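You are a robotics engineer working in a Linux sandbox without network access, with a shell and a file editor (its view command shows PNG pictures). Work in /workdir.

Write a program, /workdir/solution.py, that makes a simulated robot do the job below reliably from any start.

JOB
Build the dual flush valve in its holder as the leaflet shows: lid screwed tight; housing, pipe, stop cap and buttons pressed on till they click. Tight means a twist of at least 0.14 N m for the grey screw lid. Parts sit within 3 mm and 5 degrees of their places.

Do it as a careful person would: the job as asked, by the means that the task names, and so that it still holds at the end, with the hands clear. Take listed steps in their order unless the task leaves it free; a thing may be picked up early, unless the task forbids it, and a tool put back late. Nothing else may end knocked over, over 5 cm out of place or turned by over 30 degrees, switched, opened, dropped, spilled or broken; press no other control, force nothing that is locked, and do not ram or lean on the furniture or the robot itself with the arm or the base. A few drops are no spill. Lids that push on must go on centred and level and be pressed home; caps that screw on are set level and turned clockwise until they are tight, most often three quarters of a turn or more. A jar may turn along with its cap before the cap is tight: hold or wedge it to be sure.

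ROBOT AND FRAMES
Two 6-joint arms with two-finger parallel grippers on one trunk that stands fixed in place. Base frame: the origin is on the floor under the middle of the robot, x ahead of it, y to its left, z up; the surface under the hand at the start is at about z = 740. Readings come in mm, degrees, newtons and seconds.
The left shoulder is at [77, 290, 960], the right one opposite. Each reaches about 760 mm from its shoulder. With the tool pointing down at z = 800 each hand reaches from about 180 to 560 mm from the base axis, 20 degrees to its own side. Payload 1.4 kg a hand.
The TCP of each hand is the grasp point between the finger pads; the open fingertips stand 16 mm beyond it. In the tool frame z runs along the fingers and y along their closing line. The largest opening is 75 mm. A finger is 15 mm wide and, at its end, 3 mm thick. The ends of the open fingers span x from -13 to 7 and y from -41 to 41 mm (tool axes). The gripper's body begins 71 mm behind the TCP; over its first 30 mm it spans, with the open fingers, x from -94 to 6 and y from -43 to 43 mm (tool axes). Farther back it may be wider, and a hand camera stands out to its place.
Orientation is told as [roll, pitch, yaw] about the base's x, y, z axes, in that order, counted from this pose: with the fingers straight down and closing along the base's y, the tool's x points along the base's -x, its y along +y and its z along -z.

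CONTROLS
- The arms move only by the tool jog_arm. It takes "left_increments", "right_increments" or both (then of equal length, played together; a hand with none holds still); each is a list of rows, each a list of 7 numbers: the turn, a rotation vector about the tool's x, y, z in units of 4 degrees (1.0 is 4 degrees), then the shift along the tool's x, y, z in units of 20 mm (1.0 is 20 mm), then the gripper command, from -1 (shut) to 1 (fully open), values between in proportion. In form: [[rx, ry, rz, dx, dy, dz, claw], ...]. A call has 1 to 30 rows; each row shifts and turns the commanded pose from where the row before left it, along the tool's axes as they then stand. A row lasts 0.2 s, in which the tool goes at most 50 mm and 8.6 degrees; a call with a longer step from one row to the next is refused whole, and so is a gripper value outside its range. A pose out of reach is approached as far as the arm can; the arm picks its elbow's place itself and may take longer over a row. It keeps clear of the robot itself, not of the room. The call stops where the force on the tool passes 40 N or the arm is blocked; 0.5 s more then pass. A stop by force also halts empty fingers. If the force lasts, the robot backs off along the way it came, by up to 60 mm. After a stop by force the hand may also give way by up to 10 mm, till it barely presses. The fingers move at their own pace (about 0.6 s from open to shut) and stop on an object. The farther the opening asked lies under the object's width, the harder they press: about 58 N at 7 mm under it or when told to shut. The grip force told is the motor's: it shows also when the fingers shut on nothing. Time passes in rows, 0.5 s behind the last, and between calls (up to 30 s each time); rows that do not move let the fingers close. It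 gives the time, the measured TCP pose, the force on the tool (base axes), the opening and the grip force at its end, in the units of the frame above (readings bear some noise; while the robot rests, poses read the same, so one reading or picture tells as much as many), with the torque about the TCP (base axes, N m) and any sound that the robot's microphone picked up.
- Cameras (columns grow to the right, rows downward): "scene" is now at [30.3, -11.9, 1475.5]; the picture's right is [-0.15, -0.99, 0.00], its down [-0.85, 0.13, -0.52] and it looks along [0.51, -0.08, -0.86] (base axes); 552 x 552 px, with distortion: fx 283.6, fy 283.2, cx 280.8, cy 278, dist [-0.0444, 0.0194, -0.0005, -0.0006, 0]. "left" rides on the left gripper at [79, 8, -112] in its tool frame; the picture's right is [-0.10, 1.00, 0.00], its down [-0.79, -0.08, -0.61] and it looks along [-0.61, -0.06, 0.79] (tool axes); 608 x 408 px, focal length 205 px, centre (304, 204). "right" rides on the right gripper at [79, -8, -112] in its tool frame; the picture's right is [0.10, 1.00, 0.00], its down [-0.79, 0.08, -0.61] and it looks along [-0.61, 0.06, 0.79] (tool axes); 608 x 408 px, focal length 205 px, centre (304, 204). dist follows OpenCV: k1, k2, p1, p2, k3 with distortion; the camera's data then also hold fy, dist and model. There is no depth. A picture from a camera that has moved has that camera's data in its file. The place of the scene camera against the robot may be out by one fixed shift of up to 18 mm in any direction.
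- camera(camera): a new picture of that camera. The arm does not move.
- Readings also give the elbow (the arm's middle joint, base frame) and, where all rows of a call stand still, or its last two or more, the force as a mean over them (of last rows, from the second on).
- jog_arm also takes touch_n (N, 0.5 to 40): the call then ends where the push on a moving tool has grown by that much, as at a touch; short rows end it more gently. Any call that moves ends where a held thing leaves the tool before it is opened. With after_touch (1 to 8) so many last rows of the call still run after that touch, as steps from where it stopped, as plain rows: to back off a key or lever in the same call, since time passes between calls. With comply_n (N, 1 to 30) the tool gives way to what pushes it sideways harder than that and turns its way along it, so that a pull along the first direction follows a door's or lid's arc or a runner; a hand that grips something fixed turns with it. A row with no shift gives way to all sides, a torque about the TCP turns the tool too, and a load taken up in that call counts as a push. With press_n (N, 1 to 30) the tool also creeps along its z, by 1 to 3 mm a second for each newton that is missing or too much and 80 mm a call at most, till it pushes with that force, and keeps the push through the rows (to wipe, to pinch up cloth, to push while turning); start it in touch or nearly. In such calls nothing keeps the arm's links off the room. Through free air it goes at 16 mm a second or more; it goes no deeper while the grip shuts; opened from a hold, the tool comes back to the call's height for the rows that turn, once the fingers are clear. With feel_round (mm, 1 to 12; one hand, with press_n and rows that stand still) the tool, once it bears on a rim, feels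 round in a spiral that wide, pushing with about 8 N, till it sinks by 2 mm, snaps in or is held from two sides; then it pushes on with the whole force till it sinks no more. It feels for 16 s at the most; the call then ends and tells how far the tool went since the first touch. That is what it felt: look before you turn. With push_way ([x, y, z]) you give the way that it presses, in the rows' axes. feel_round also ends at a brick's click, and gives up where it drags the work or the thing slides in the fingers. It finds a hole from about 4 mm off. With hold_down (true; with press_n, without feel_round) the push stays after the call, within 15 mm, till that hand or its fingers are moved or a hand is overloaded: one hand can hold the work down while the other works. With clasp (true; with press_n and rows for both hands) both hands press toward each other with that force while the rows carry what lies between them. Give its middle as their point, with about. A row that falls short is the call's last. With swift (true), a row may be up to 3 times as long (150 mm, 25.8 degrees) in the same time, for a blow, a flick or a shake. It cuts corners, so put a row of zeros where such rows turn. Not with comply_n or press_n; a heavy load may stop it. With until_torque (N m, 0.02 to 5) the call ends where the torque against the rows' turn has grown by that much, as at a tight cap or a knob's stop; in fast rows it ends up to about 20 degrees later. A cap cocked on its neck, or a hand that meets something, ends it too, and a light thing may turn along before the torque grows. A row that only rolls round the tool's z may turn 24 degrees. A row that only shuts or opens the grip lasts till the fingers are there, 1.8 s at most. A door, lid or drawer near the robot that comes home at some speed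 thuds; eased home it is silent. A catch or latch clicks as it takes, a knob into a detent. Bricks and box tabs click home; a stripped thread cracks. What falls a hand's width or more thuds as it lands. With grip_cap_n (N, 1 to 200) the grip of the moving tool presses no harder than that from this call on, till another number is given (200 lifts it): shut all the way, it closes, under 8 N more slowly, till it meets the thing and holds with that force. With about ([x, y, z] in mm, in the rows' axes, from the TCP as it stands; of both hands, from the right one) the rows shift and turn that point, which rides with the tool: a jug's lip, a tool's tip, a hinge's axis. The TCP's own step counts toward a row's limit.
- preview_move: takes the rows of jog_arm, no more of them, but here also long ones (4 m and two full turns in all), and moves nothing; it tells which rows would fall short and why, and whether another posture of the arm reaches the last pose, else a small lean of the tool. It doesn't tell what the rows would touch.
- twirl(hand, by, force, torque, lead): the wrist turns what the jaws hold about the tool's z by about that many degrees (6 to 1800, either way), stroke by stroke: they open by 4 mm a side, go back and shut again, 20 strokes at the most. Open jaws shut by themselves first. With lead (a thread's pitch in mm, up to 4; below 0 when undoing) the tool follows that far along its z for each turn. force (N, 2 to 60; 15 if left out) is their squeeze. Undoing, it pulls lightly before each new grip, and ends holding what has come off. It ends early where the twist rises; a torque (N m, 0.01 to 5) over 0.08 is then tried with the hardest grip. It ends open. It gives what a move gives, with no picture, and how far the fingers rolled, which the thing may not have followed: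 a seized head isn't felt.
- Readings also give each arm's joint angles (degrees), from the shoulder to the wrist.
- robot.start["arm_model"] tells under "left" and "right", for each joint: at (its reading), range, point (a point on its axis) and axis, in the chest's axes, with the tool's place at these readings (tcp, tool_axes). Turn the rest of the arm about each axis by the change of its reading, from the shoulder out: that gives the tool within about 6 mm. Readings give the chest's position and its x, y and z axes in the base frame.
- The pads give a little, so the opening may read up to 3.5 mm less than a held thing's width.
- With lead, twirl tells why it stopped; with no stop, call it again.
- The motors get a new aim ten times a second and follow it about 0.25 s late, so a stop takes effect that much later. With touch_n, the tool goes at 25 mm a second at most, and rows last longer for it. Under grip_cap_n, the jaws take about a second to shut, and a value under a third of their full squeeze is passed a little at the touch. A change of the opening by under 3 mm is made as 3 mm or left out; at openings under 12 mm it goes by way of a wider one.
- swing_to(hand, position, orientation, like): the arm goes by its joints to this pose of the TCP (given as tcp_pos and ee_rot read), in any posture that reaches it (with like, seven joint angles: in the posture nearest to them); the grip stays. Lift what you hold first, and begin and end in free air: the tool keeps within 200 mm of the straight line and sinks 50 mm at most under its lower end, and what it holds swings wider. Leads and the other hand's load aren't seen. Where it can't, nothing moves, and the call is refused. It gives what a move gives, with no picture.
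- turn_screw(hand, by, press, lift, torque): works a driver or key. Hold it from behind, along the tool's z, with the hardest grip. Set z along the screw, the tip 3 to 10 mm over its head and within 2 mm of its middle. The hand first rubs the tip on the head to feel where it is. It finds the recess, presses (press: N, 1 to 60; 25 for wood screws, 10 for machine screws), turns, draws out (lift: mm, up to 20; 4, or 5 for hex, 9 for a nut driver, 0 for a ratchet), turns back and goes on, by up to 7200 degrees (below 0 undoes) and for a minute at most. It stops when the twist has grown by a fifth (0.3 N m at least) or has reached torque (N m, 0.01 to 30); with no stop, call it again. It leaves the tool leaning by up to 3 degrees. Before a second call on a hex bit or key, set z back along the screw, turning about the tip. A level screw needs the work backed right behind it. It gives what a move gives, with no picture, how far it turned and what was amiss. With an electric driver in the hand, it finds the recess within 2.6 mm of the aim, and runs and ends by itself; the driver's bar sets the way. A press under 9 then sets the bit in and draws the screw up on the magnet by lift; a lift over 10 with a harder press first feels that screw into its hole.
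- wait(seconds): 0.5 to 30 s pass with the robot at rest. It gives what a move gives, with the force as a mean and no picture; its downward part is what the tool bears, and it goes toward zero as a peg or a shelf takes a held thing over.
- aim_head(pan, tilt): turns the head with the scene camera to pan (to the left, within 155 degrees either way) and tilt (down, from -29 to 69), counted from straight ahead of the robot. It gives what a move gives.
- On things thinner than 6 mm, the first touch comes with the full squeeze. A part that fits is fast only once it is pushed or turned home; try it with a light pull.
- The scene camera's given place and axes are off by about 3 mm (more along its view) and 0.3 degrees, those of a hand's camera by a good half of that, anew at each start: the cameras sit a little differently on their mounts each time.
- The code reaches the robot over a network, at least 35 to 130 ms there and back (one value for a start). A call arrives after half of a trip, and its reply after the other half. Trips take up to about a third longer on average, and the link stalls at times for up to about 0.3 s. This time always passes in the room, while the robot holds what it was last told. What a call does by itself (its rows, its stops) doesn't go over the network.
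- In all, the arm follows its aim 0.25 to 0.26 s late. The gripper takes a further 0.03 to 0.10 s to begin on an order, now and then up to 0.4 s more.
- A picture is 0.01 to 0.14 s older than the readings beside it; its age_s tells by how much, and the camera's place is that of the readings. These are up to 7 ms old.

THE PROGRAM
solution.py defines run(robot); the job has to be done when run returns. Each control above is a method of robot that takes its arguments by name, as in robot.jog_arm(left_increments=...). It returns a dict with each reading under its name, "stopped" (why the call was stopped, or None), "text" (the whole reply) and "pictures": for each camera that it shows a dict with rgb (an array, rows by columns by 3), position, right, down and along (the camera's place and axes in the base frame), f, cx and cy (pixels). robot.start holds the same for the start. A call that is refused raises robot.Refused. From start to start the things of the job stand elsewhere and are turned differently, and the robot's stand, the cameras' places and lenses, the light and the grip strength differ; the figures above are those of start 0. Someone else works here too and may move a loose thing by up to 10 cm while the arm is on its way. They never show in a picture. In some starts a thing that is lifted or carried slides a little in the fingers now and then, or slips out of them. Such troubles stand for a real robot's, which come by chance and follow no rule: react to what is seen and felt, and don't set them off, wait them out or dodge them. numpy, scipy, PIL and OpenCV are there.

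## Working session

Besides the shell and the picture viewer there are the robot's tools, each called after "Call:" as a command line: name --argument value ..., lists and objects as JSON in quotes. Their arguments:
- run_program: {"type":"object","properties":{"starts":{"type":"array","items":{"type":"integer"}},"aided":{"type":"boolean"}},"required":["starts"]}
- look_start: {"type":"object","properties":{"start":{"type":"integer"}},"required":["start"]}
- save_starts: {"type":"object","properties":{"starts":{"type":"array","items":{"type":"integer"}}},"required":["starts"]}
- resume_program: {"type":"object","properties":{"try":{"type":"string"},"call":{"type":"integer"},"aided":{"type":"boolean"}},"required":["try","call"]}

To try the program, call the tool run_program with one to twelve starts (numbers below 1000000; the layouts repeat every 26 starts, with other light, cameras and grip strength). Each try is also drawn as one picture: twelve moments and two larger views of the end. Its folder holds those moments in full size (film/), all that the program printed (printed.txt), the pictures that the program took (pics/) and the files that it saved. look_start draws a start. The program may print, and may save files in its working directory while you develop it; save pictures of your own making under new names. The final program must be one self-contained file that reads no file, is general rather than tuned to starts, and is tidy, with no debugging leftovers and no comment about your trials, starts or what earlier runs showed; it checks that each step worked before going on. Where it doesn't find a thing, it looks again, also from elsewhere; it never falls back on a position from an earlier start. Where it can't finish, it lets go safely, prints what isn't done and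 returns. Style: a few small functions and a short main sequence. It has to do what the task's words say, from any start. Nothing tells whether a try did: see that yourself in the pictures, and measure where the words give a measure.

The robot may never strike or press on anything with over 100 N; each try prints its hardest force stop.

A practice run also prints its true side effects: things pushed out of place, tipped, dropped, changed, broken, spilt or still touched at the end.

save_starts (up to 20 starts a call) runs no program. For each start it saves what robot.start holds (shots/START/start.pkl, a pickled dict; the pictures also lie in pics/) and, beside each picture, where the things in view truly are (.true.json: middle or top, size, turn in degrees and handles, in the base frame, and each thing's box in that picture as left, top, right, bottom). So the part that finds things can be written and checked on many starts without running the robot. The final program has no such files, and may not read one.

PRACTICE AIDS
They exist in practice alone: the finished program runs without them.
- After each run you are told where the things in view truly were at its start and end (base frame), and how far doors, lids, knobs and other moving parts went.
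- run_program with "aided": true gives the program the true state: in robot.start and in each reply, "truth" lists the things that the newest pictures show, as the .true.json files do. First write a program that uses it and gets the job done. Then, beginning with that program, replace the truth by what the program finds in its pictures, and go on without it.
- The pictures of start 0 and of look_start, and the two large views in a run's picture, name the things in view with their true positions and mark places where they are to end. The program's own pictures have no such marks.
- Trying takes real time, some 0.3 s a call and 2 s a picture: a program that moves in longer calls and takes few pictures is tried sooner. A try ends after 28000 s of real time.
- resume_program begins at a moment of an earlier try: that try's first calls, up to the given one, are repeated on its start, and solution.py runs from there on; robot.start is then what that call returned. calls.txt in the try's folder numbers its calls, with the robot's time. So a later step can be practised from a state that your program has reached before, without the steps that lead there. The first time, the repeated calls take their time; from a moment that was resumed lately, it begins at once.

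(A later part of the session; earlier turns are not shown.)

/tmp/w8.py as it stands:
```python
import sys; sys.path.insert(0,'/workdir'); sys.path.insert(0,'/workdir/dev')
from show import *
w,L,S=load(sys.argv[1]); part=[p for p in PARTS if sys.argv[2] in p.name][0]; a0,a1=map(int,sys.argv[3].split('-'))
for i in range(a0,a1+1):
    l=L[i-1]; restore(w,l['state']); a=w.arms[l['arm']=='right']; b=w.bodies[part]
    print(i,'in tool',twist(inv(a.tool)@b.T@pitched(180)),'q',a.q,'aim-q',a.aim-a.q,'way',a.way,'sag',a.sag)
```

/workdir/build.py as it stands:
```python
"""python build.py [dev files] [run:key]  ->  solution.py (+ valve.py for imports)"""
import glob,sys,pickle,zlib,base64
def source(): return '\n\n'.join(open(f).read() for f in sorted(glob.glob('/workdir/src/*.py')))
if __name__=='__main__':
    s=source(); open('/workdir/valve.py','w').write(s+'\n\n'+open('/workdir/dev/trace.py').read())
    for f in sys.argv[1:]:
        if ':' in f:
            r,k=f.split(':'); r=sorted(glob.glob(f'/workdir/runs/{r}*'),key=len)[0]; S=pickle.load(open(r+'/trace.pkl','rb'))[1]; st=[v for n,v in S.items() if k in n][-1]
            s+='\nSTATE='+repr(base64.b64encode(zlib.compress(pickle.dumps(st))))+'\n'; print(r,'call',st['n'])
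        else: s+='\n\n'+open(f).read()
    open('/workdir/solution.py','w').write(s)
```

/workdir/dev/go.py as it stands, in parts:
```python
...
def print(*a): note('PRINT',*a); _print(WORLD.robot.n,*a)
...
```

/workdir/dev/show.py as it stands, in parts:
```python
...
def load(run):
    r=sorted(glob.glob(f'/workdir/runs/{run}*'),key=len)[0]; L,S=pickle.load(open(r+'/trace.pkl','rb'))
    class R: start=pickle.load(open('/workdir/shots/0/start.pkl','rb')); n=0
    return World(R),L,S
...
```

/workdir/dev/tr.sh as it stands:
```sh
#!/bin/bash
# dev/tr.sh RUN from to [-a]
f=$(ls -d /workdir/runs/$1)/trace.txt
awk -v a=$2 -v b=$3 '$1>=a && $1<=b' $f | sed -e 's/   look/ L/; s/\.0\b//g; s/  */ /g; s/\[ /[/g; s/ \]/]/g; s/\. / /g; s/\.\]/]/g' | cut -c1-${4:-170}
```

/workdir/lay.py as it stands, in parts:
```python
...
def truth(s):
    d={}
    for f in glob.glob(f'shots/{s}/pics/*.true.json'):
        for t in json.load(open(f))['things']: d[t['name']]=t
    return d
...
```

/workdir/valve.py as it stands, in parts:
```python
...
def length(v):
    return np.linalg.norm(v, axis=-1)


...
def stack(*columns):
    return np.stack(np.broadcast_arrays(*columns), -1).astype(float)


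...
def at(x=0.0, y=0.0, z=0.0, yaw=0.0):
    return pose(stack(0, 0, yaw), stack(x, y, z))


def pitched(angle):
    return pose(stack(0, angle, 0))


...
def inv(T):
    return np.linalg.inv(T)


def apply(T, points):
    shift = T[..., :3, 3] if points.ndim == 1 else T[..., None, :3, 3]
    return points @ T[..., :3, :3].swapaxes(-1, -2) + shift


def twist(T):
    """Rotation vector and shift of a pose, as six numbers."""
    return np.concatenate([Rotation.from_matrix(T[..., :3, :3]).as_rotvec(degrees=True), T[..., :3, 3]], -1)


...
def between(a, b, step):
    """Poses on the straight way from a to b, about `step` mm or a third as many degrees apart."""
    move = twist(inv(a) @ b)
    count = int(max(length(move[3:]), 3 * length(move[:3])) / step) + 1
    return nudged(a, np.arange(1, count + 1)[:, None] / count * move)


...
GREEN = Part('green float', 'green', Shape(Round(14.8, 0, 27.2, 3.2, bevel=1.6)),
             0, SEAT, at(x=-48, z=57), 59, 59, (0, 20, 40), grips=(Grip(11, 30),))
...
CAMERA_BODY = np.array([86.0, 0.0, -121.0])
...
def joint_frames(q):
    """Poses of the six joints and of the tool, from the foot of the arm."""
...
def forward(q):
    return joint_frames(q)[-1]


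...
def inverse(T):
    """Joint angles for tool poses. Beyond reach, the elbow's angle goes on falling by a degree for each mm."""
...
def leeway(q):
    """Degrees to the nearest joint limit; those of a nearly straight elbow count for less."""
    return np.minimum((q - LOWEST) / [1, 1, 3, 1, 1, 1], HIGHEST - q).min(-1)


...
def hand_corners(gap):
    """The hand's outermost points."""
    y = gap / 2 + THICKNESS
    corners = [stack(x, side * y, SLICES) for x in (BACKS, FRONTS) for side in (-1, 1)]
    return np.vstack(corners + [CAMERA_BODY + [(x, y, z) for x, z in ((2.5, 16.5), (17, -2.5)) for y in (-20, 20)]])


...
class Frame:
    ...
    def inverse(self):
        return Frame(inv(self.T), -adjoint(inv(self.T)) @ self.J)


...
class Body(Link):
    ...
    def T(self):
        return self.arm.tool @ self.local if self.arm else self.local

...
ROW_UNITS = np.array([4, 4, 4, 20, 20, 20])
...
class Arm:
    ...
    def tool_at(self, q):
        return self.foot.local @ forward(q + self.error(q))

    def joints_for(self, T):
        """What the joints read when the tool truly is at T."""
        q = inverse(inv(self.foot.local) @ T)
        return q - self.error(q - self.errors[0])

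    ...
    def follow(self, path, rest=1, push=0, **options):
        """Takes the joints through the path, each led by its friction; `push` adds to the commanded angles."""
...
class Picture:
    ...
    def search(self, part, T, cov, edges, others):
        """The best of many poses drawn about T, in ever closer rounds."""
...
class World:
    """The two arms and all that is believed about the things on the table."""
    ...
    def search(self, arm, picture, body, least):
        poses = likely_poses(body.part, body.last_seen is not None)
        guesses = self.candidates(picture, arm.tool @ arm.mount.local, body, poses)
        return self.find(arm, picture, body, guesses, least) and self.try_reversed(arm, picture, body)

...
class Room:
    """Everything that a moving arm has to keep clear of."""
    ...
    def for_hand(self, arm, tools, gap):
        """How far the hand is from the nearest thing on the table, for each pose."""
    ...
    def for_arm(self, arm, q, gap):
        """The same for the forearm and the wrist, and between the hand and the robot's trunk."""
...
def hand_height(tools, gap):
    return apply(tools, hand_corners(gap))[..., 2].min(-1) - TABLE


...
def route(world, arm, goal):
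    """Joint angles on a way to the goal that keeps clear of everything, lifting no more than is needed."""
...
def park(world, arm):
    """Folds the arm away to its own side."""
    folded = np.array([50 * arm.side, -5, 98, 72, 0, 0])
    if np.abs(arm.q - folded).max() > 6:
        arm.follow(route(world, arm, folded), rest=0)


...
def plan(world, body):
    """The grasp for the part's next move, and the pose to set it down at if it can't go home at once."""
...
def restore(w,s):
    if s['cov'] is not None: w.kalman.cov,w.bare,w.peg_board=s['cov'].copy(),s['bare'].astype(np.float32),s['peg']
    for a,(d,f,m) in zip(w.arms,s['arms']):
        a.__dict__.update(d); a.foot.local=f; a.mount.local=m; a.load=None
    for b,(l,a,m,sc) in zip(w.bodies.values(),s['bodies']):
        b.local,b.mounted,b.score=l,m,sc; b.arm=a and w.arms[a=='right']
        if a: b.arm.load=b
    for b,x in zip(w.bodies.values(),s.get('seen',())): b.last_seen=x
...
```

View /workdir/v/a.png

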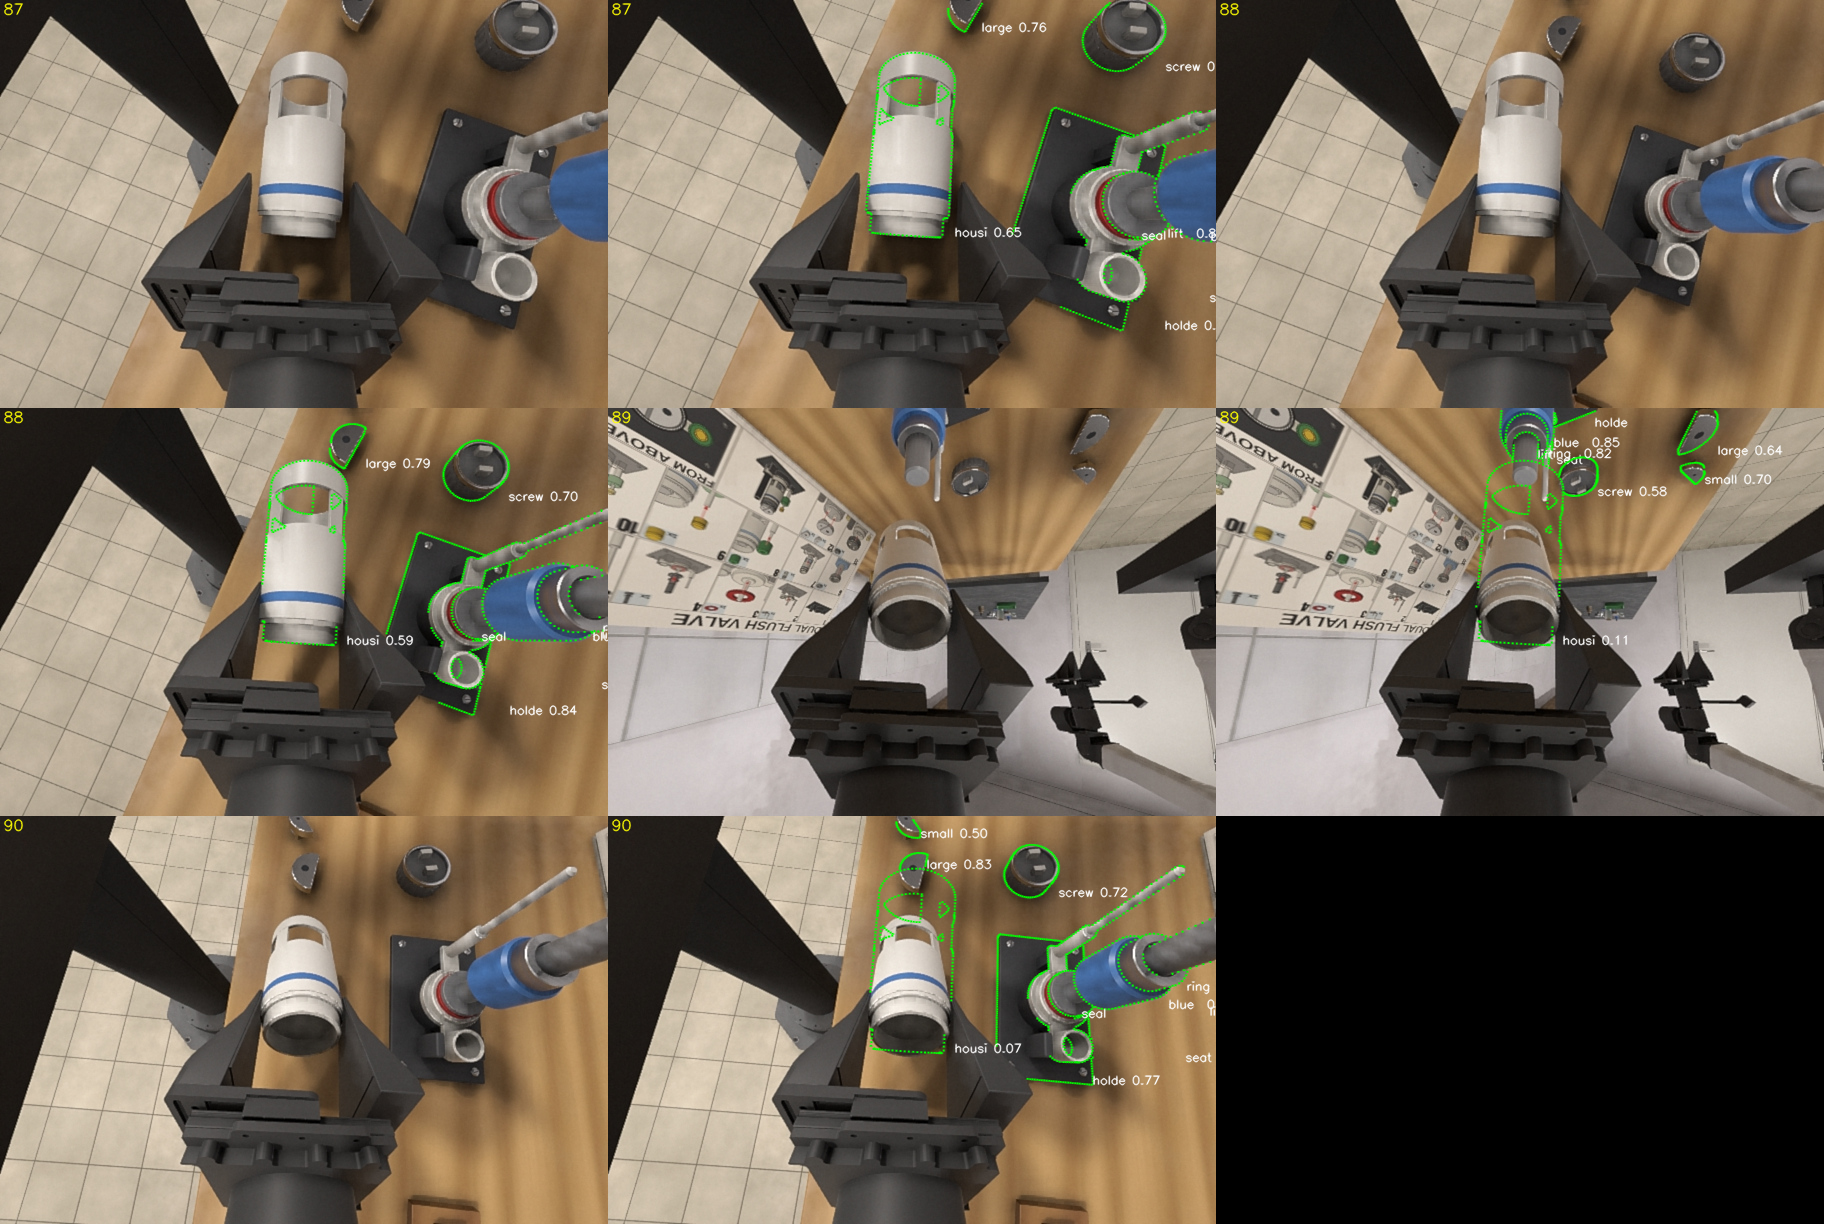

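```bash
cd /workdir && dev/tr.sh 024_start1 362 392 150; python dev/show.py 024_start1 109 110 111 116 -z -r; dev/tr.sh 024_start17 297 324 150
```

```text
362 p110 settle [0.2 -1.2 60.4] x1
363 p111 L green float 0.85 base 0.84 gap 28 off [0.1 1 60.2] err [-11.5 12.4 -0] true [446, -3, 879] 6 93.00
372 p111 settle [-0.3 -1.2 60.9] x9
373 p112 L green float 0.72 base 0.84 gap 28 off [-0.1 -1.2 60.5] err [-11.9 12.6 -0.6] true [446, -4, 880] 1 92.00
374 p112 dip [0 -0.7 58.1]
375 p113 L green float 0.74 base 0.85 gap 28 off [-0.5 -1.1 57.9] err [-11.2 12.7 -0.2] true [445, -4, 877] 1 92.00
380 p113 settle [0.3 0.9 61.1] x5
381 p114 L green float 0.77 base 0.84 gap 28 off [0.3 1.4 60.5] err [-11.4 14.3 0.4] true [446, -3, 879] 1 93.00
382 p114 settle [0.4 0.3 61.5] x1
383 p115 L green float 0.79 base 0.85 gap 28 off [0.8 0.2 61.7] err [-11.1 14.1 -0.4] true [446, -4, 881] 1 93.00
384 p115 settle [0.4 0.1 62.6] x1
385 p116 L green float 0.76 base 0.86 gap 28 JUMP 3.57 off [0.4 -2.7 62.6] err [-11.6 13.2 0.4] true [446, -4, 881] 1 92.00
386 p116 dip [0 -1.9 57.5]
387 p117 L green float 0.75 base 0.87 gap 28 off [0.1 -1.9 58] err [-11.9 12.9 -0.2] true [446, -3, 877] 1 92.00
388 p117 wiggle [-2.8 1.4 51.3]
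389 p118 L green float 0.85 base 0.69 gap 28 off [-2.2 1.8 51.7] err [-11.1 14.5 1.6] true [443, -3, 869] 8 92.00
390 p118 slide [-0.1 1.1 4.1]
391 p118 wiggle [-0.5 2.2 2.2]
297 p92 L housing 0.80 base 0.84 gap 66 off [-0.1 1.2 0.1] err [-4.5 2.7 -0.5] true [422, -69, 828] 0 135.00
297 p92 == state green float
321 p102 plan green float right tilt 7 [0 0 17.8] False
321 p102 PRINT Trying again: there is no clear way for the arm.
324 p102 plan green float right tilt 7 [0 0 17.8] False
324 p102 PRINT Trying again: there is no clear way for the arm.
```

View /workdir/v/a.png

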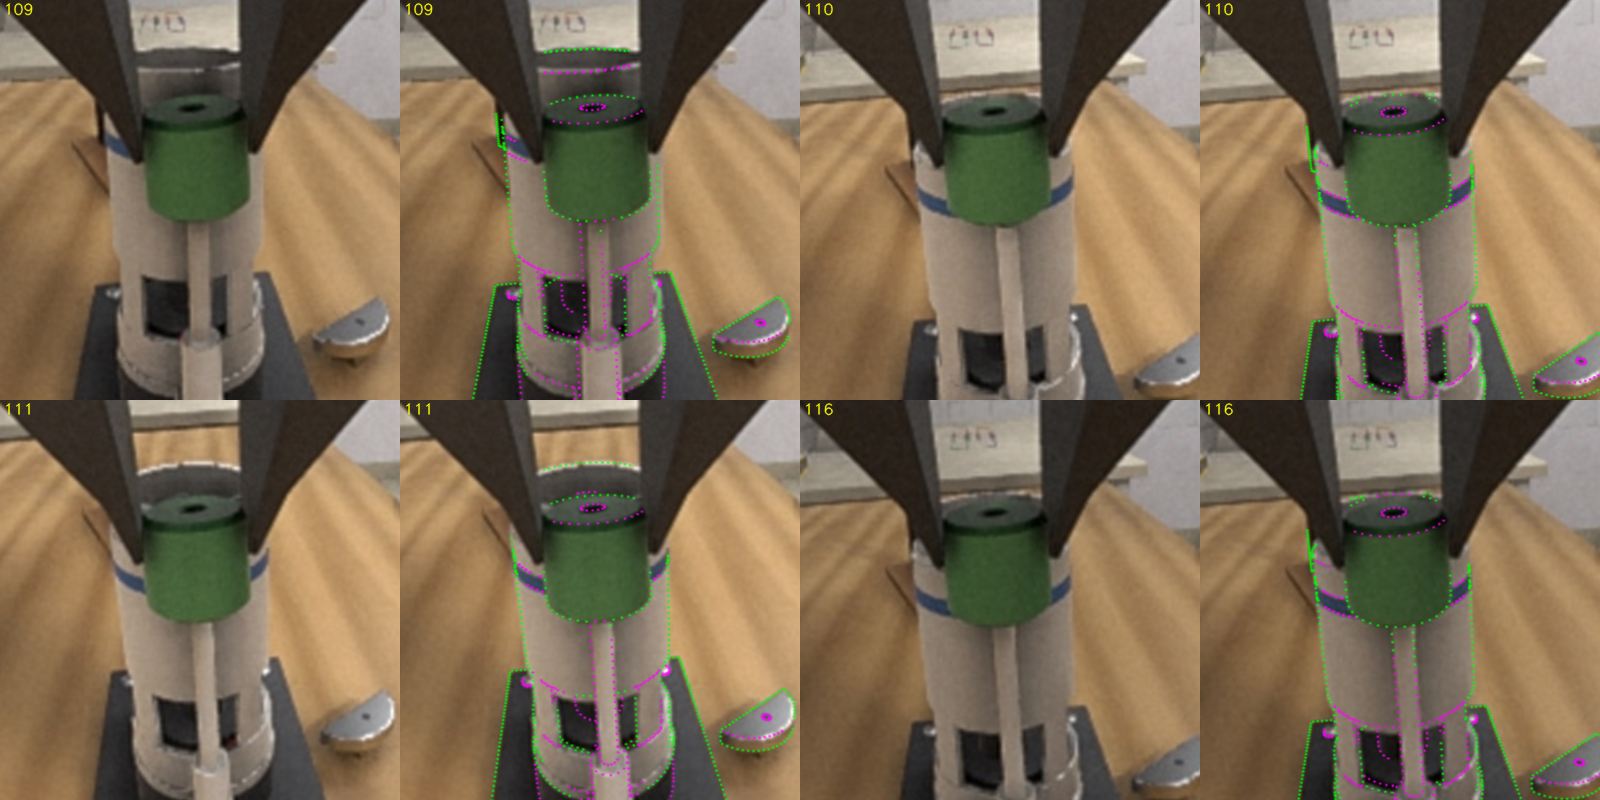

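```bash
cd /workdir && python /tmp/w8.py 024_start17 tube 46-48 | cut -c1-60; cat > /tmp/r17.py <<'E'
import sys; sys.path.insert(0,'/workdir'); sys.path.insert(0,'/workdir/dev')
from show import *
w,L,S=load('024_start17'); restore(w,S['green float']); restore(w,L[101]['state']); b=w.bodies[GREEN]
print(b.T[:3,3],[a.q for a in w.arms])
g,rest=plan(w,b); a=g.arm; q=a.joints_for(at(z=36)@b.T@g.T); room=Room(w); print(q)
for a in w.arms:
  for name,qq in (('now',a.q),('goal',q),('park',np.array([50*a.side,-5,98,72,0,0.]))):
    qq=qq[None]; t=a.tool_at(qq)
    print(a.name,name,t[0,:3,3],room.for_hand(a,t,46),room.for_arm(a,qq,46),hand_height(t,46))
for a in w.arms:
  try: print(len(route(w,a,q if a is g.arm else np.array([50*a.side,-5,98,72,0,0.]))))
  except Trouble as e: print(a.name,e)
E
python /tmp/r17.py; ls runs/024_start17; ls runs/024_start17/film
```

```text
46 in tool [ -0.3 112.4   0.1  44.6   0.4  -9.9] q [-24.6  6
47 in tool [ -0.  109.5  -0.5  46.    0.1  -6.4] q [-54.2  2
48 in tool [-80.   -4.2 161.  -29.5  -4.6  66.7] q [ 36.8  2
[ 197.3 -424.4  740. ] [array([50.3, -5.8, 97.8, 71.9, -0.2,  0. ]), array([ -5.2,  13. , 107.1,  65.9,   1. , -26. ])]
[-37.7  -0.8 148.9  27.4   4.1  35.1]
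left now [ 222.9  492.3 1025.6] [25.] [33.1] [268.7]
left goal [190.2 188.4 800.8] [25.] [-30.7] [43.1]
left park [ 223.1  491.6 1021.4] [25.] [34.] [264.6]
right now [ 316.1 -300.4  910.7] [25.] [55.] [153.9]
right goal [ 194.  -424.3  803.4] [18.9] [17.7] [47.]
right park [ 226.8 -507.4 1026.2] [25.] [25.7] [269.6]
2
right there is no clear way for the arm
calls.txt
film
film.png
pics
printed.txt
solution.py
trace.pkl
trace.txt
00_0s.png
01_30s.png
02_65s.png
03_105s.png
04_148s.png
05_188s.png
06_250s.png
07_309s.png
08_385s.png
09_480s.png
10_632s.png
11_778s.png
```

View /workdir/runs/024_start17/film/11_778s.png

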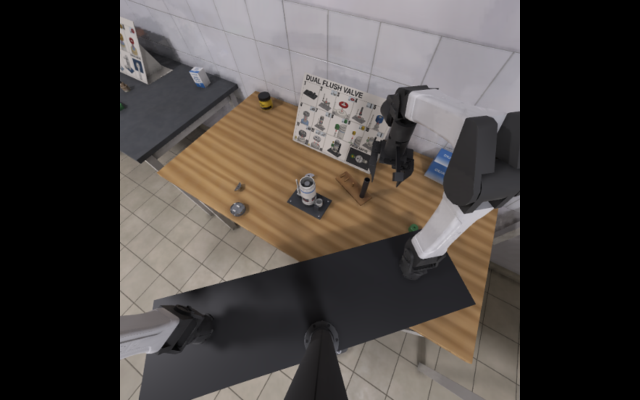

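```bash
cd /workdir && cat > dev/probe.py <<'E'
def run(robot):
    import pickle
    w=World(robot); L,R=w.arms
    park(w,L); rng=np.random.default_rng(0); out=[]
    R.follow(route(w,R,np.array([0,30,90,60,0,0.])),rest=2)
    while len(out)<700:
        y,z=rng.uniform(-560,200),rng.choice([rng.uniform(750,830),rng.uniform(750,1000)])
        T=at(370,y,z,rng.uniform(-180,180))@pitched(180-rng.uniform(-45,45)); U=at(x=-250)@T
        P=inv(R.nominal)@between(T,U,10); q=inverse(P); ok=leeway(q)>1
        n=len(ok) if ok.all() else ok.argmin()
        if n<6: continue
        mid=forward((R.aim+q[0])/2)
        rows=[[*(twist(inv(a)@b)/ROW_UNITS).round(2).tolist(),1] for a,b in ((R.command,mid),(mid,P[0]),(P[0],P[n-1]))]
        try: t=robot.preview_move(right_increments=rows)['text']
        except robot.Refused as e: t='refused '+str(e)
        out.append((R.nominal@P[0],R.nominal@P[n-1],t))
        if len(out)<6: print(t)
    pickle.dump(out,open('probe.pkl','wb'))
E
python build.py dev/probe.py
```

```text
(no output)
```

Call:
run_program --starts '[0]'

```text
start 0: the program ran to its end; ended at 101 s after 702 calls; force stops 0; side effects: none; picture: runs/025_start0/film.png
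truly, at the start (base frame, mm): valve seat middle [490.0, 115.0, 798.0], turned -4.0 degrees; red seal washer middle [459.0, -197.0, 758.0], turned -84.0 degrees; grey lift tube middle [555.0, -251.0, 788.0], turned 42.0 degrees; blue float middle [376.0, -215.0, 755.0], turned 30.0 degrees; steel ring weight middle [309.0, -414.0, 744.0], turned -40.0 degrees; green float middle [310.0, -197.0, 754.0], turned 138.0 degrees; white valve housing middle [398.0, 234.0, 768.0], turned 95.0 degrees; black overflow pipe middle [470.0, -309.0, 808.0], turned -84.0 degrees; yellow stop cap middle [320.0, -279.0, 747.0], turned -55.0 degrees; grey screw lid middle [333.0, -87.0, 751.0], turned 86.0 degrees; large flush button middle [359.0, 47.0, 748.0], turned -158.0 degrees; small flush button middle [581.0, 237.0, 748.0], turned -117.0 degrees; peg board middle [465.0, -254.0, 757.0], turned -84.0 degrees
truly, at the end (base frame, mm): valve seat middle [490.0, 115.0, 798.0], turned -4.0 degrees; red seal washer middle [459.0, -197.0, 758.0], turned -84.0 degrees; grey lift tube middle [555.0, -251.0, 788.0], turned 42.0 degrees; blue float middle [376.0, -215.0, 755.0], turned 30.0 degrees; steel ring weight middle [309.0, -414.0, 744.0], turned -40.0 degrees; green float middle [310.0, -197.0, 754.0], turned 138.0 degrees; white valve housing middle [398.0, 234.0, 768.0], turned 95.0 degrees; black overflow pipe middle [470.0, -309.0, 808.0], turned -84.0 degrees; yellow stop cap middle [320.0, -279.0, 747.0], turned -55.0 degrees; grey screw lid middle [333.0, -87.0, 751.0], turned 86.0 degrees; large flush button middle [359.0, 47.0, 748.0], turned -158.0 degrees; small flush button middle [581.0, 237.0, 748.0], turned -117.0 degrees; peg board middle [465.0, -254.0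, 757.0], turned -84.0 degrees; valve leaflet middle [762.0, -131.0, 873.0], turned -88.0 degrees
right hand would fall short: row 3 (row 3: the arm would meet the robot's body; short by 81.0 mm and 0.0 degrees; no clear posture reaches the last pose from here)
right hand would fall short: row 3 (row 3: the arm would meet the robot's body; short by 3.0 mm and 0.0 degrees; no clear posture reaches the last pose from here; it does with the tool turned by [6.0, 11.0, -8.0] degrees about the base axes)
right hand would fall short: row 3 (row 3: the arm would meet the robot's body; short by 80.0 mm and 0.0 degrees; no clear posture reaches the last pose from here)
right hand would fall short: row 3 (row 3: the arm would meet the robot's body; short by 95.0 mm and 0.0 degrees; no clear posture reaches the last pose from here)
right hand would fall short: row 3 (row 3: the arm would meet the robot's body; short by 63.0 mm and 0.0 degrees; no clear posture reaches the last pose from here)
```

```bash
cd /workdir && python build.py && cat > /tmp/pr.py <<'E'
import sys,re,collections; sys.path.insert(0,'/workdir')
from valve import *
out=pickle.load(open('/workdir/runs/025_start0/probe.pkl','rb'))
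print(collections.Counter(re.sub(r'[-\d.]+','#',t)[:70] for _,_,t in out).most_common(6))
B=[];F=[]
for a,b,t in out:
    m=re.search(r"short: row 3 \(row 3: the arm would meet the robot's body; short by ([\d.]+) mm",t)
    if m: B.append(at(x=float(m[1]))@b)
    elif 'short' not in t: F.append(b)
B=np.array(B);F=np.array(F);print(len(B),len(F))
nom=at(60,-300,960)
def pts(T):
    q=inverse(inv(nom)@T); fr=[nom@f for f in joint_frames(q)]
    _,_,elbow,wrist,knuckle,_,tool=fr
    sp=np.concatenate([np.linspace(elbow[:,:3,3],wrist[:,:3,3],5,axis=1),apply(knuckle,np.array([(0.,0,0),(65,0,0)]))],1)
    c=hand_corners(75); dense=np.vstack([c]+[np.linspace(c[i],c[i+1],5) for i in range(39) if i%10!=9])
    return apply(tool,dense),sp
def boxd(p,x1,y1,z0,z1):
    d=np.stack([p[...,0]-x1,np.abs(p[...,1])-y1,np.maximum(z0-p[...,2],p[...,2]-z1)],-1); return length(d.clip(0))+d.max(-1).clip(None,0)
hB,sB=pts(B);hF,sF=pts(F)
def clear(x,h,s):
    return np.minimum(boxd(h,*x[:4]).min(1),boxd(s,*x[:4]).min(1)-x[4])
from scipy.optimize import least_squares
r=least_squares(lambda x:np.r_[clear(x,hB,sB),clear(x,hF,sF).clip(None,0)],[140,410,910,970,40],loss='cauchy',f_scale=5); print(r.x)
c=clear(r.x,hB,sB); print(np.percentile(c,[0,1,5,25,50,75,90,95,99,100]),np.percentile(clear(r.x,hF,sF),[0,1,5]))
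for i in np.argsort(-c)[:14]:
    h=hB[i]; print(round(c[i]),B[i,:3,3],'cam',apply(B[i],CAMERA_BODY),'minx',h[h[:,0].argmin()],inverse(inv(nom)@B[i]))
E
python /tmp/pr.py
```

```text
[('right hand would fall short: row # (row #: the arm would meet the robo', 500), ('every row is in reach', 200)]
500 200
[  563.6   531.6   915.9   921.2 -1393.6]
[-2.6 -2.6 -2.5 -1.7  0.2  3.3  7.2  9.2 14.8 30.9] [-2.6 -2.6 -2.5]
31 [ 167.8 -306.5  968.7] cam [ 142.8 -240.1 1099.1] minx [ 110.9 -329.7 1041. ] [-26.8 -27.  129.1  82.9   4.6 -42.3]
31 [ 128.  -249.3  968.7] cam [  21.7 -260.1 1071.7] minx [   2.6 -242.  1071. ] [ 32.9 -43.3 133.1  80.8  -4.8 -26.7]
24 [ 123.  -265.9  962.4] cam [  74.4 -304.6 1097.2] minx [  49.3 -299.  1102.8] [ 33.6 -25.4 131.   85.1  -0.9   4.9]
23 [ 228.  -265.4  969.2] cam [ 217.3 -257.  1117.1] minx [  33.7 -161.6 1099.2] [ 65.2 -26.4 143.3  74.2 -39.4  72.9]
20 [ 171. -289.  957.] cam [ 164.9 -198.  1074.1] minx [ 109.  -283.  1028.6] [-12.7 -36.1 134.   81.4  -2.4 -73.4]
15 [ 150.  -311.9  952.5] cam [  45.  -253.5 1039.7] minx [  20.5 -262.8 1036.7] [ -4.5 -50.7 138.9  74.8  -7.6 -23.4]
14 [ 227.  -424.3  772.3] cam [ 215.6 -336.4  891.4] minx [ 164.9 -423.7  844.2] [-43.7  14.4 142.6  22.   -0.8 -39. ]
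13 [ 146.  -460.2  774.6] cam [ 108.7 -376.6  891.5] minx [  83.4 -369.2  893.2] [-62.5   9.9 147.6  19.8  -0.2  -3.5]
13 [ 212.  -370.4  951.1] cam [  97.4 -324.  1033.3] minx [  74.4 -336.3 1029.5] [-25.2 -34.4 135.1  58.4   1.1   3. ]
13 [234.  -75.1 774.4] cam [ 241.3 -167.   890.8] minx [165.5  10.9 851.3] [ 56.6  25.4 124.4  27.8   1.8  37.8]
13 [ 211.5 -234.7  951.1] cam [ 235.1 -177.6 1086.1] minx [ 113.8 -309.8 1004. ] [  -1.6  -35.7  138.2   73.6   10.1 -111.2]
12 [ 123.  -557.9  758.4] cam [ 185.  -434.9  813.8] minx [  44.8 -578.7  852.3] [-67.6  14.4 152.6  -9.8 -24.1 -44.2]
12 [ 259.  -340.4  777.9] cam [ 300.3 -262.7  897.5] minx [ 160.7 -394.4  851.5] [-23.1   5.8 151.8  22.5  -1.  -94.8]
11 [ 227.  -433.4  757. ] cam [ 262.1 -303.8  820.3] minx [ 153.1 -474.7  847.7] [-27.2  11.3 154.    7.9 -28.7 -76.2]
```

```bash
cd /workdir && sed -i '/^def clear/,$d' /tmp/pr.py && cat >> /tmp/pr.py <<'E'
from scipy.optimize import least_squares
def clear(x,h,s):
    plate=np.minimum(boxd(h,*x[:4]).min(1),boxd(s,*x[:4]).min(1)-x[4])
    foot=np.maximum(np.hypot(h[...,0]-60,h[...,1]+300)-x[5],np.maximum(900-h[...,2],h[...,2]-1150)).min(1)
    col=(np.hypot(h[...,0],h[...,1])-x[6]).min(1)
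    return np.min([plate,foot,col],0)
r=least_squares(lambda x:np.r_[clear(x,hB,sB),clear(x,hF,sF).clip(None,0)],[170,420,850,970,40,60,80],bounds=([100,350,780,900,20,20,20],[220,480,930,1000,70,120,150]),loss='cauchy',f_scale=5); print(r.x)
c=clear(r.x,hB,sB); print(np.percentile(c,[0,1,5,25,50,75,90,95,99,100]),np.percentile(clear(r.x,hF,sF),[0,1,5]))
for i in np.argsort(-c)[:8]:
    h=hB[i]; print(round(c[i]),B[i,:3,3],'cam',apply(B[i],CAMERA_BODY),'minx',h[h[:,0].argmin()],inverse(inv(nom)@B[i]))
E
python /tmp/pr.py
```

```text
[('right hand would fall short: row # (row #: the arm would meet the robo', 500), ('every row is in reach', 200)]
500 200
[162.2 436.3 782.3 900.   20.   23.1  20. ]
[-38.7 -35.5 -23.3  -8.3  -0.5   2.5   5.3  12.8  31.6  44.6] [-38.6 -37.8 -26.1]
45 [ 228.  -265.4  969.2] cam [ 217.3 -257.  1117.1] minx [  33.7 -161.6 1099.2] [ 65.2 -26.4 143.3  74.2 -39.4  72.9]
38 [ 236.  -408.4  936.9] cam [ 146.4 -301.1  986.6] minx [ 121.2 -302.1  978.9] [-24.5 -37.3 143.1  41.9 -14.4 -21.5]
36 [ 244.  -349.4  886.4] cam [ 139.  -307.9  982.8] minx [ 115.8 -320.2  981.1] [-15.1 -18.6 140.9  43.8  -1.6  -6.3]
36 [ 269.  -326.7  897.3] cam [ 133.8 -333.9  958.1] minx [ 116.8 -314.8  951.7] [-10.1 -31.1 148.4  33.1   6.6  11.4]
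34 [ 167.8 -306.5  968.7] cam [ 142.8 -240.1 1099.1] minx [ 110.9 -329.7 1041. ] [-26.8 -27.  129.1  82.9   4.6 -42.3]
32 [ 211.5 -234.7  951.1] cam [ 235.1 -177.6 1086.1] minx [ 113.8 -309.8 1004. ] [  -1.6  -35.7  138.2   73.6   10.1 -111.2]
32 [ 238.  -354.8  895.4] cam [ 137.4 -303.   991.5] minx [ 113.1 -312.9  989.7] [-17.2 -20.6 140.   46.6  -2.5  -9.8]
31 [ 232.  -334.9  891.8] cam [ 132.1 -306.9  998. ] minx [ 110.2 -321.5  997.8] [-11.9 -17.4 138.7  49.8  -0.6  -3.8]
```

```bash
cd /workdir && sed -i '/^from scipy.optimize/,$d' /tmp/pr.py && cat >> /tmp/pr.py <<'E'
from scipy.optimize import least_squares,differential_evolution
def clear(x,h,s):
    plate=np.minimum(boxd(h,*x[:4]).min(1),boxd(s,*x[:4]).min(1)-x[4])
    foot=np.maximum(np.hypot(h[...,0]-60,h[...,1]+300)-x[5],np.maximum(x[2]-h[...,2],h[...,2]-x[7])).min(1)
    col=(np.hypot(h[...,0],h[...,1])-x[6]).min(1)
    return np.min([plate,foot,col],0)
def cost(x): return np.log1p((np.r_[clear(x,hB[::2],sB[::2]),clear(x,hF[::2],sF[::2]).clip(None,0)]/5)**2).sum()
r=differential_evolution(cost,[(100,220),(350,480),(780,930),(900,1000),(0,70),(20,120),(20,150),(960,1200)],maxiter=50,popsize=8,seed=0,polish=False); print(r.x,r.fun)
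c=clear(r.x,hB,sB); print(np.percentile(c,[0,1,5,25,50,75,90,95,99,100]),np.percentile(clear(r.x,hF,sF),[0,1,5]))
for i in np.argsort(-c)[:8]:
    h=hB[i]; print(round(c[i]),B[i,:3,3],'cam',apply(B[i],CAMERA_BODY),'minx',h[h[:,0].argmin()],inverse(inv(nom)@B[i]))
E
time python /tmp/pr.py
```

```text
[('right hand would fall short: row # (row #: the arm would meet the robo', 500), ('every row is in reach', 200)]
500 200
[219.7 476.3 914.1 920.8   8.4  58.1  20.7 983.5] 181.35991804626653
[-10.7  -6.9  -3.2  -2.    1.3   6.7  11.8  15.9  27.6  39.5] [-17.2 -13.9  -3.3]
40 [ 243.  -529.   772.7] cam [ 184.5 -427.7  864.1] minx [ 158.7 -423.   861.6] [-51.2  19.  135.1   9.5  -2.5  -8.4]
37 [303.  111.1 778.1] cam [180.3 102.3 861.3] minx [162.1 121.1 857.6] [ 61.1  50.7  77.8  40.  -17.1 -55.3]
35 [ 318.3 -358.5  814.9] cam [ 177.9 -357.4  863. ] minx [ 162.5 -377.3  855.2] [-16.4  -5.9 157.1  -5.9   9.2  13.1]
32 [ 314.  -437.8  795.8] cam [ 180.1 -432.4  859.5] minx [ 163.2 -451.7  853.5] [-32.8   7.9 145.6   0.9  14.3  27.2]
30 [ 295.  -500.3  795.8] cam [ 183.5 -427.1  861. ] minx [ 159.  -435.   855.1] [-41.5  10.7 142.4  -1.4   3.9   7.3]
28 [282.  -24.5 765.7] cam [176.4   8.7 864.6] minx [154.   -5.3 863.3] [ 50.2  32.9 113.3  28.9 -11.9 -67.2]
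27 [ 318.3 -232.8  805.4] cam [ 178.6 -224.2  854.9] minx [ 162.1 -243.2  847.1] [ 19.6  -2.  156.4  -7.3 -13.1 -19.3]
27 [ 297.2 -332.8  757.6] cam [ 183.7 -294.7  845.2] minx [ 161.3 -308.3  842.2] [ -7.4  12.8 150.6  -1.5  -3.5 -10.6]
real	0m21.147s
user	0m21.163s
sys	0m0.092s
```

```bash
cd /workdir && sed -i '/^from scipy.optimize/,$d' /tmp/pr.py && cat >> /tmp/pr.py <<'E'
ims=[]
for ax in (2,1):
  row=[]
  for name,p in (('cam',CAMERA_BODY),('body',np.array([-44,0,-90.])),('wrist',np.array([-44,0,-166.])),('tcp',np.zeros(3))):
    im=np.full((520,330,3),255,np.uint8)
    f=(lambda v:(int(v[0]),int(1200-v[2]))) if ax==2 else (lambda v:(int(v[0]),int((v[1]+700)/2)))
    for k in range(0,1300,50):
        cv2.line(im,(k,0),(k,600),(220,)*3); y=f([0,k*2-1000,k])[1]; cv2.line(im,(0,y),(400,y),(220,)*3); cv2.putText(im,str(k if ax==2 else 2*k-1000),(0,y),0,.35,(0,0,0))
    for P,c in ((B,(0,0,255)),(F,(0,160,0))):
        for v in apply(P,p):
            if ax==1 and 850<v[2]<1000 or ax==2 and abs(v[1])<400: cv2.circle(im,f(v),2,c,-1)
    cv2.putText(im,name,(250,15),0,.5,(0,0,0)); row.append(im)
  ims.append(np.hstack(row))
cv2.imwrite('/workdir/v/a.png',np.vstack(ims))
E
python /tmp/pr.py
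```

```text
[('right hand would fall short: row # (row #: the arm would meet the robo', 500), ('every row is in reach', 200)]
500 200
```

View /workdir/v/a.png

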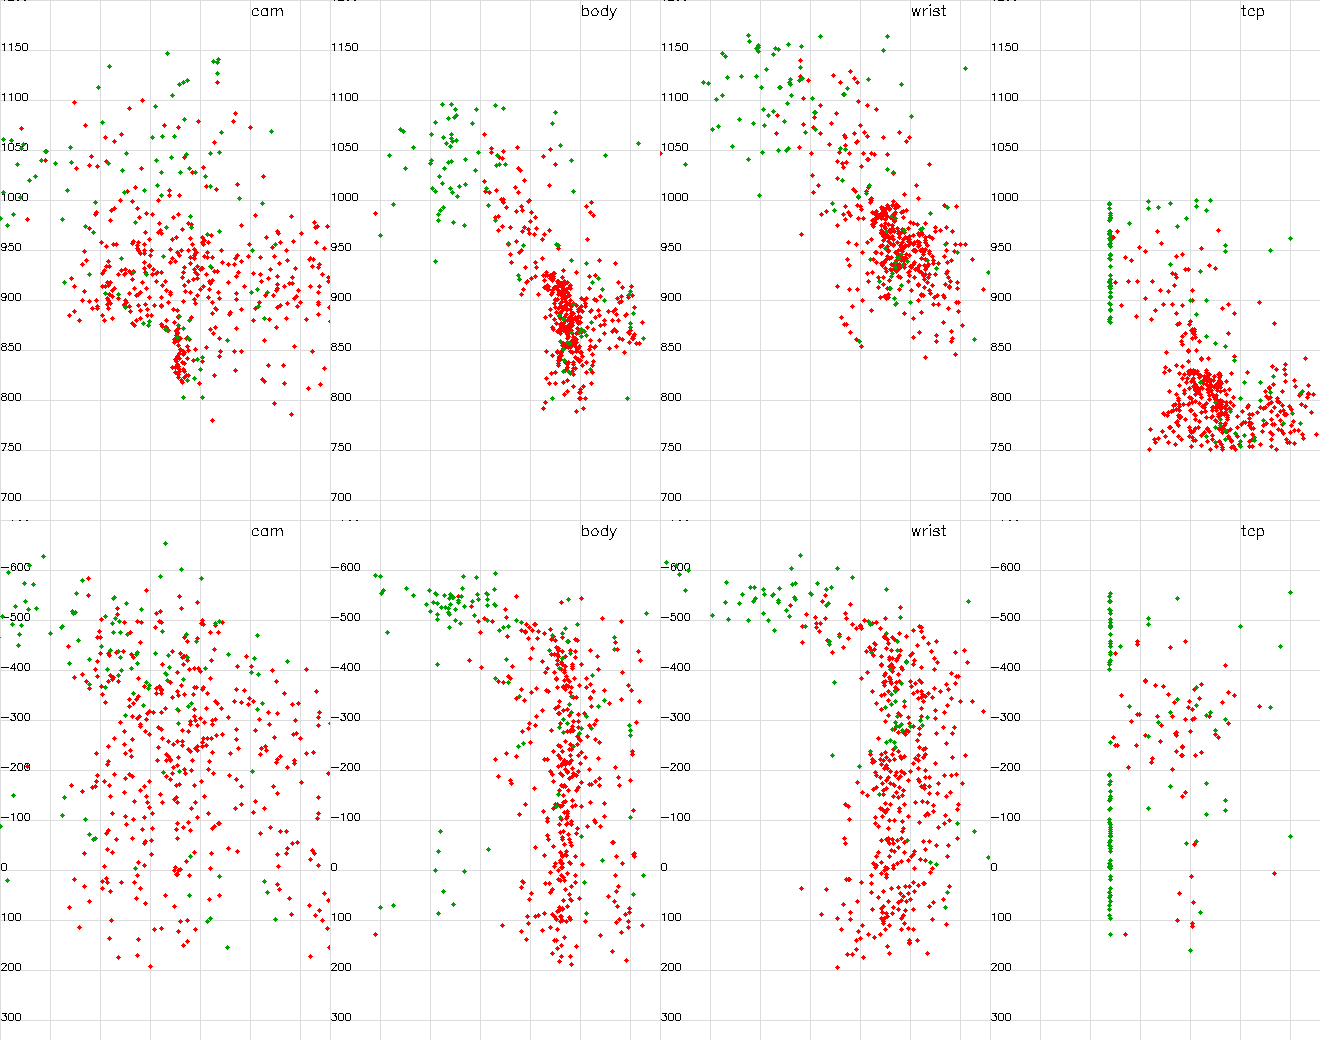

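```bash
cd /workdir && sed -i '/^ims=/,$d' /tmp/pr.py && cat >> /tmp/pr.py <<'E'
from scipy.optimize import least_squares
def clear(x,h,s):
    plate=boxd(h,x[0],x[1],600,x[2]).min(1)
    foot=np.maximum(np.hypot(h[...,0]-60,h[...,1]+300)-x[3],h[...,2]-x[4]).min(1)
    return np.minimum(plate,foot)
r=least_squares(lambda x:np.r_[clear(x,hB,sB),clear(x,hF,sF).clip(None,0)],[160,430,860,60,1000],loss='cauchy',f_scale=5); print(r.x)
c=clear(r.x,hB,sB); print(np.percentile(c,[0,1,5,25,50,75,90,95,99,100]),np.percentile(clear(r.x,hF,sF),[0,1,5]))
for i in np.argsort(-c)[:12]:
    h=hB[i]; print(round(c[i]),B[i,:3,3],'cam',apply(B[i],CAMERA_BODY),'body',apply(B[i],np.array([-44,0,-90.])),inverse(inv(nom)@B[i]))
import glob,json
sys.path.insert(0,'/workdir'); import lay
for s in range(26):
    t=lay.truth(s); m=sorted((v['centre'][0],k,v['centre']) for k,v in t.items())[0]
    if m[0]<290: print(s,m[1:])
E
time python /tmp/pr.py
```

```text
[('right hand would fall short: row # (row #: the arm would meet the robo', 500), ('every row is in reach', 200)]
500 200
[163.8 440.2 858.4  64.  991.5]
[-32.1 -19.2  -9.7  -1.9   0.2   1.7   3.4   5.7  12.2  64.9] [-23.  -10.   -3.6]
65 [136.  128.5 942.8] cam [ 129.5  128.6 1091.1] body [ 46.  129.6 986.8] [ 98.1  41.2  71.3  74.3 -37.4  79. ]
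36 [ 193.  -244.3  945.5] cam [  91.1 -288.9 1043.8] body [ 213.5 -235.3 1043.2] [ 22.8 -32.  134.5  64.4   0.2   0.9]
31 [ 186.  -237.7  922.4] cam [ 106.8 -284.4 1038.9] body [ 219.9 -217.6 1014.5] [ 27.2 -21.5 134.6  64.    0.2   3.4]
25 [ 212.  -370.4  951.1] cam [  97.4 -324.  1033.3] body [ 220.2 -373.7 1050.9] [-25.2 -34.4 135.1  58.4   1.1   3. ]
14 [ 182.  -200.5  926.6] cam [ 178.2 -173.3 1072.5] body [ 192.8 -277.4  989.9] [ -3.7 -27.  145.1  67.3  24.2 -77.1]
12 [ 187.  -506.6  775.5] cam [ 146.4 -559.9  908. ] body [ 221.5 -461.3  858. ] [-42.1  14.1 145.5  19.7  -8.5  94.9]
11 [ 126.  -432.4  943.6] cam [ 117.1 -445.1 1091.3] body [ 173.3 -364.8 1000.4] [-14.2 -25.  142.5  73.8 -27.3  66.5]
11 [ 227.  -433.4  757. ] cam [ 262.1 -303.8  820.3] body [ 228.5 -427.8  857. ] [-27.2  11.3 154.    7.9 -28.7 -76.2]
11 [ 185.2 -517.6  785.7] cam [ 181.1 -523.9  933.9] body [ 231.3 -445.6  838. ] [-29.9  22.  146.8  13.  -32.4  86.7]
10 [ 196.2 -511.3  819.8] cam [ 179.7 -546.9  963. ] body [ 226.7 -445.8  889.2] [-34.5   5.  147.   24.5 -19.8 100.2]
10 [ 161.  -431.   770.5] cam [ 118.2 -376.3  901.8] body [ 195.1 -474.7  854. ] [-52.3  17.4 142.2  27.9  -0.    0.3]
10 [ 200.  -276.4  878.9] cam [ 135.3 -286.4 1012.1] body [ 257.2 -267.6  960.7] [  9.3  -4.6 135.2  58.6   0.1  -0.5]
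1 ('grey lift tube', [251.0, -317.0, 788.0])
3 ('blue float', [259.0, -167.0, 755.0])
4 ('large flush button', [245.0, 129.0, 748.0])
7 ('large flush button', [280.0, 167.0, 748.0])
11 ('blue float', [240.0, -243.0, 755.0])
14 ('valve seat', [255.0, 99.0, 798.0])
15 ('green float', [242.0, -121.0, 754.0])
17 ('green float', [196.0, -424.0, 754.0])
18 ('large flush button', [273.0, 7.0, 748.0])
19 ('large flush button', [243.0, 163.0, 748.0])
20 ('small flush button', [287.0, 30.0, 748.0])
25 ('steel ring weight', [236.0, -194.0, 744.0])
real	0m1.732s
user	0m1.758s
sys	0m0.135s
```

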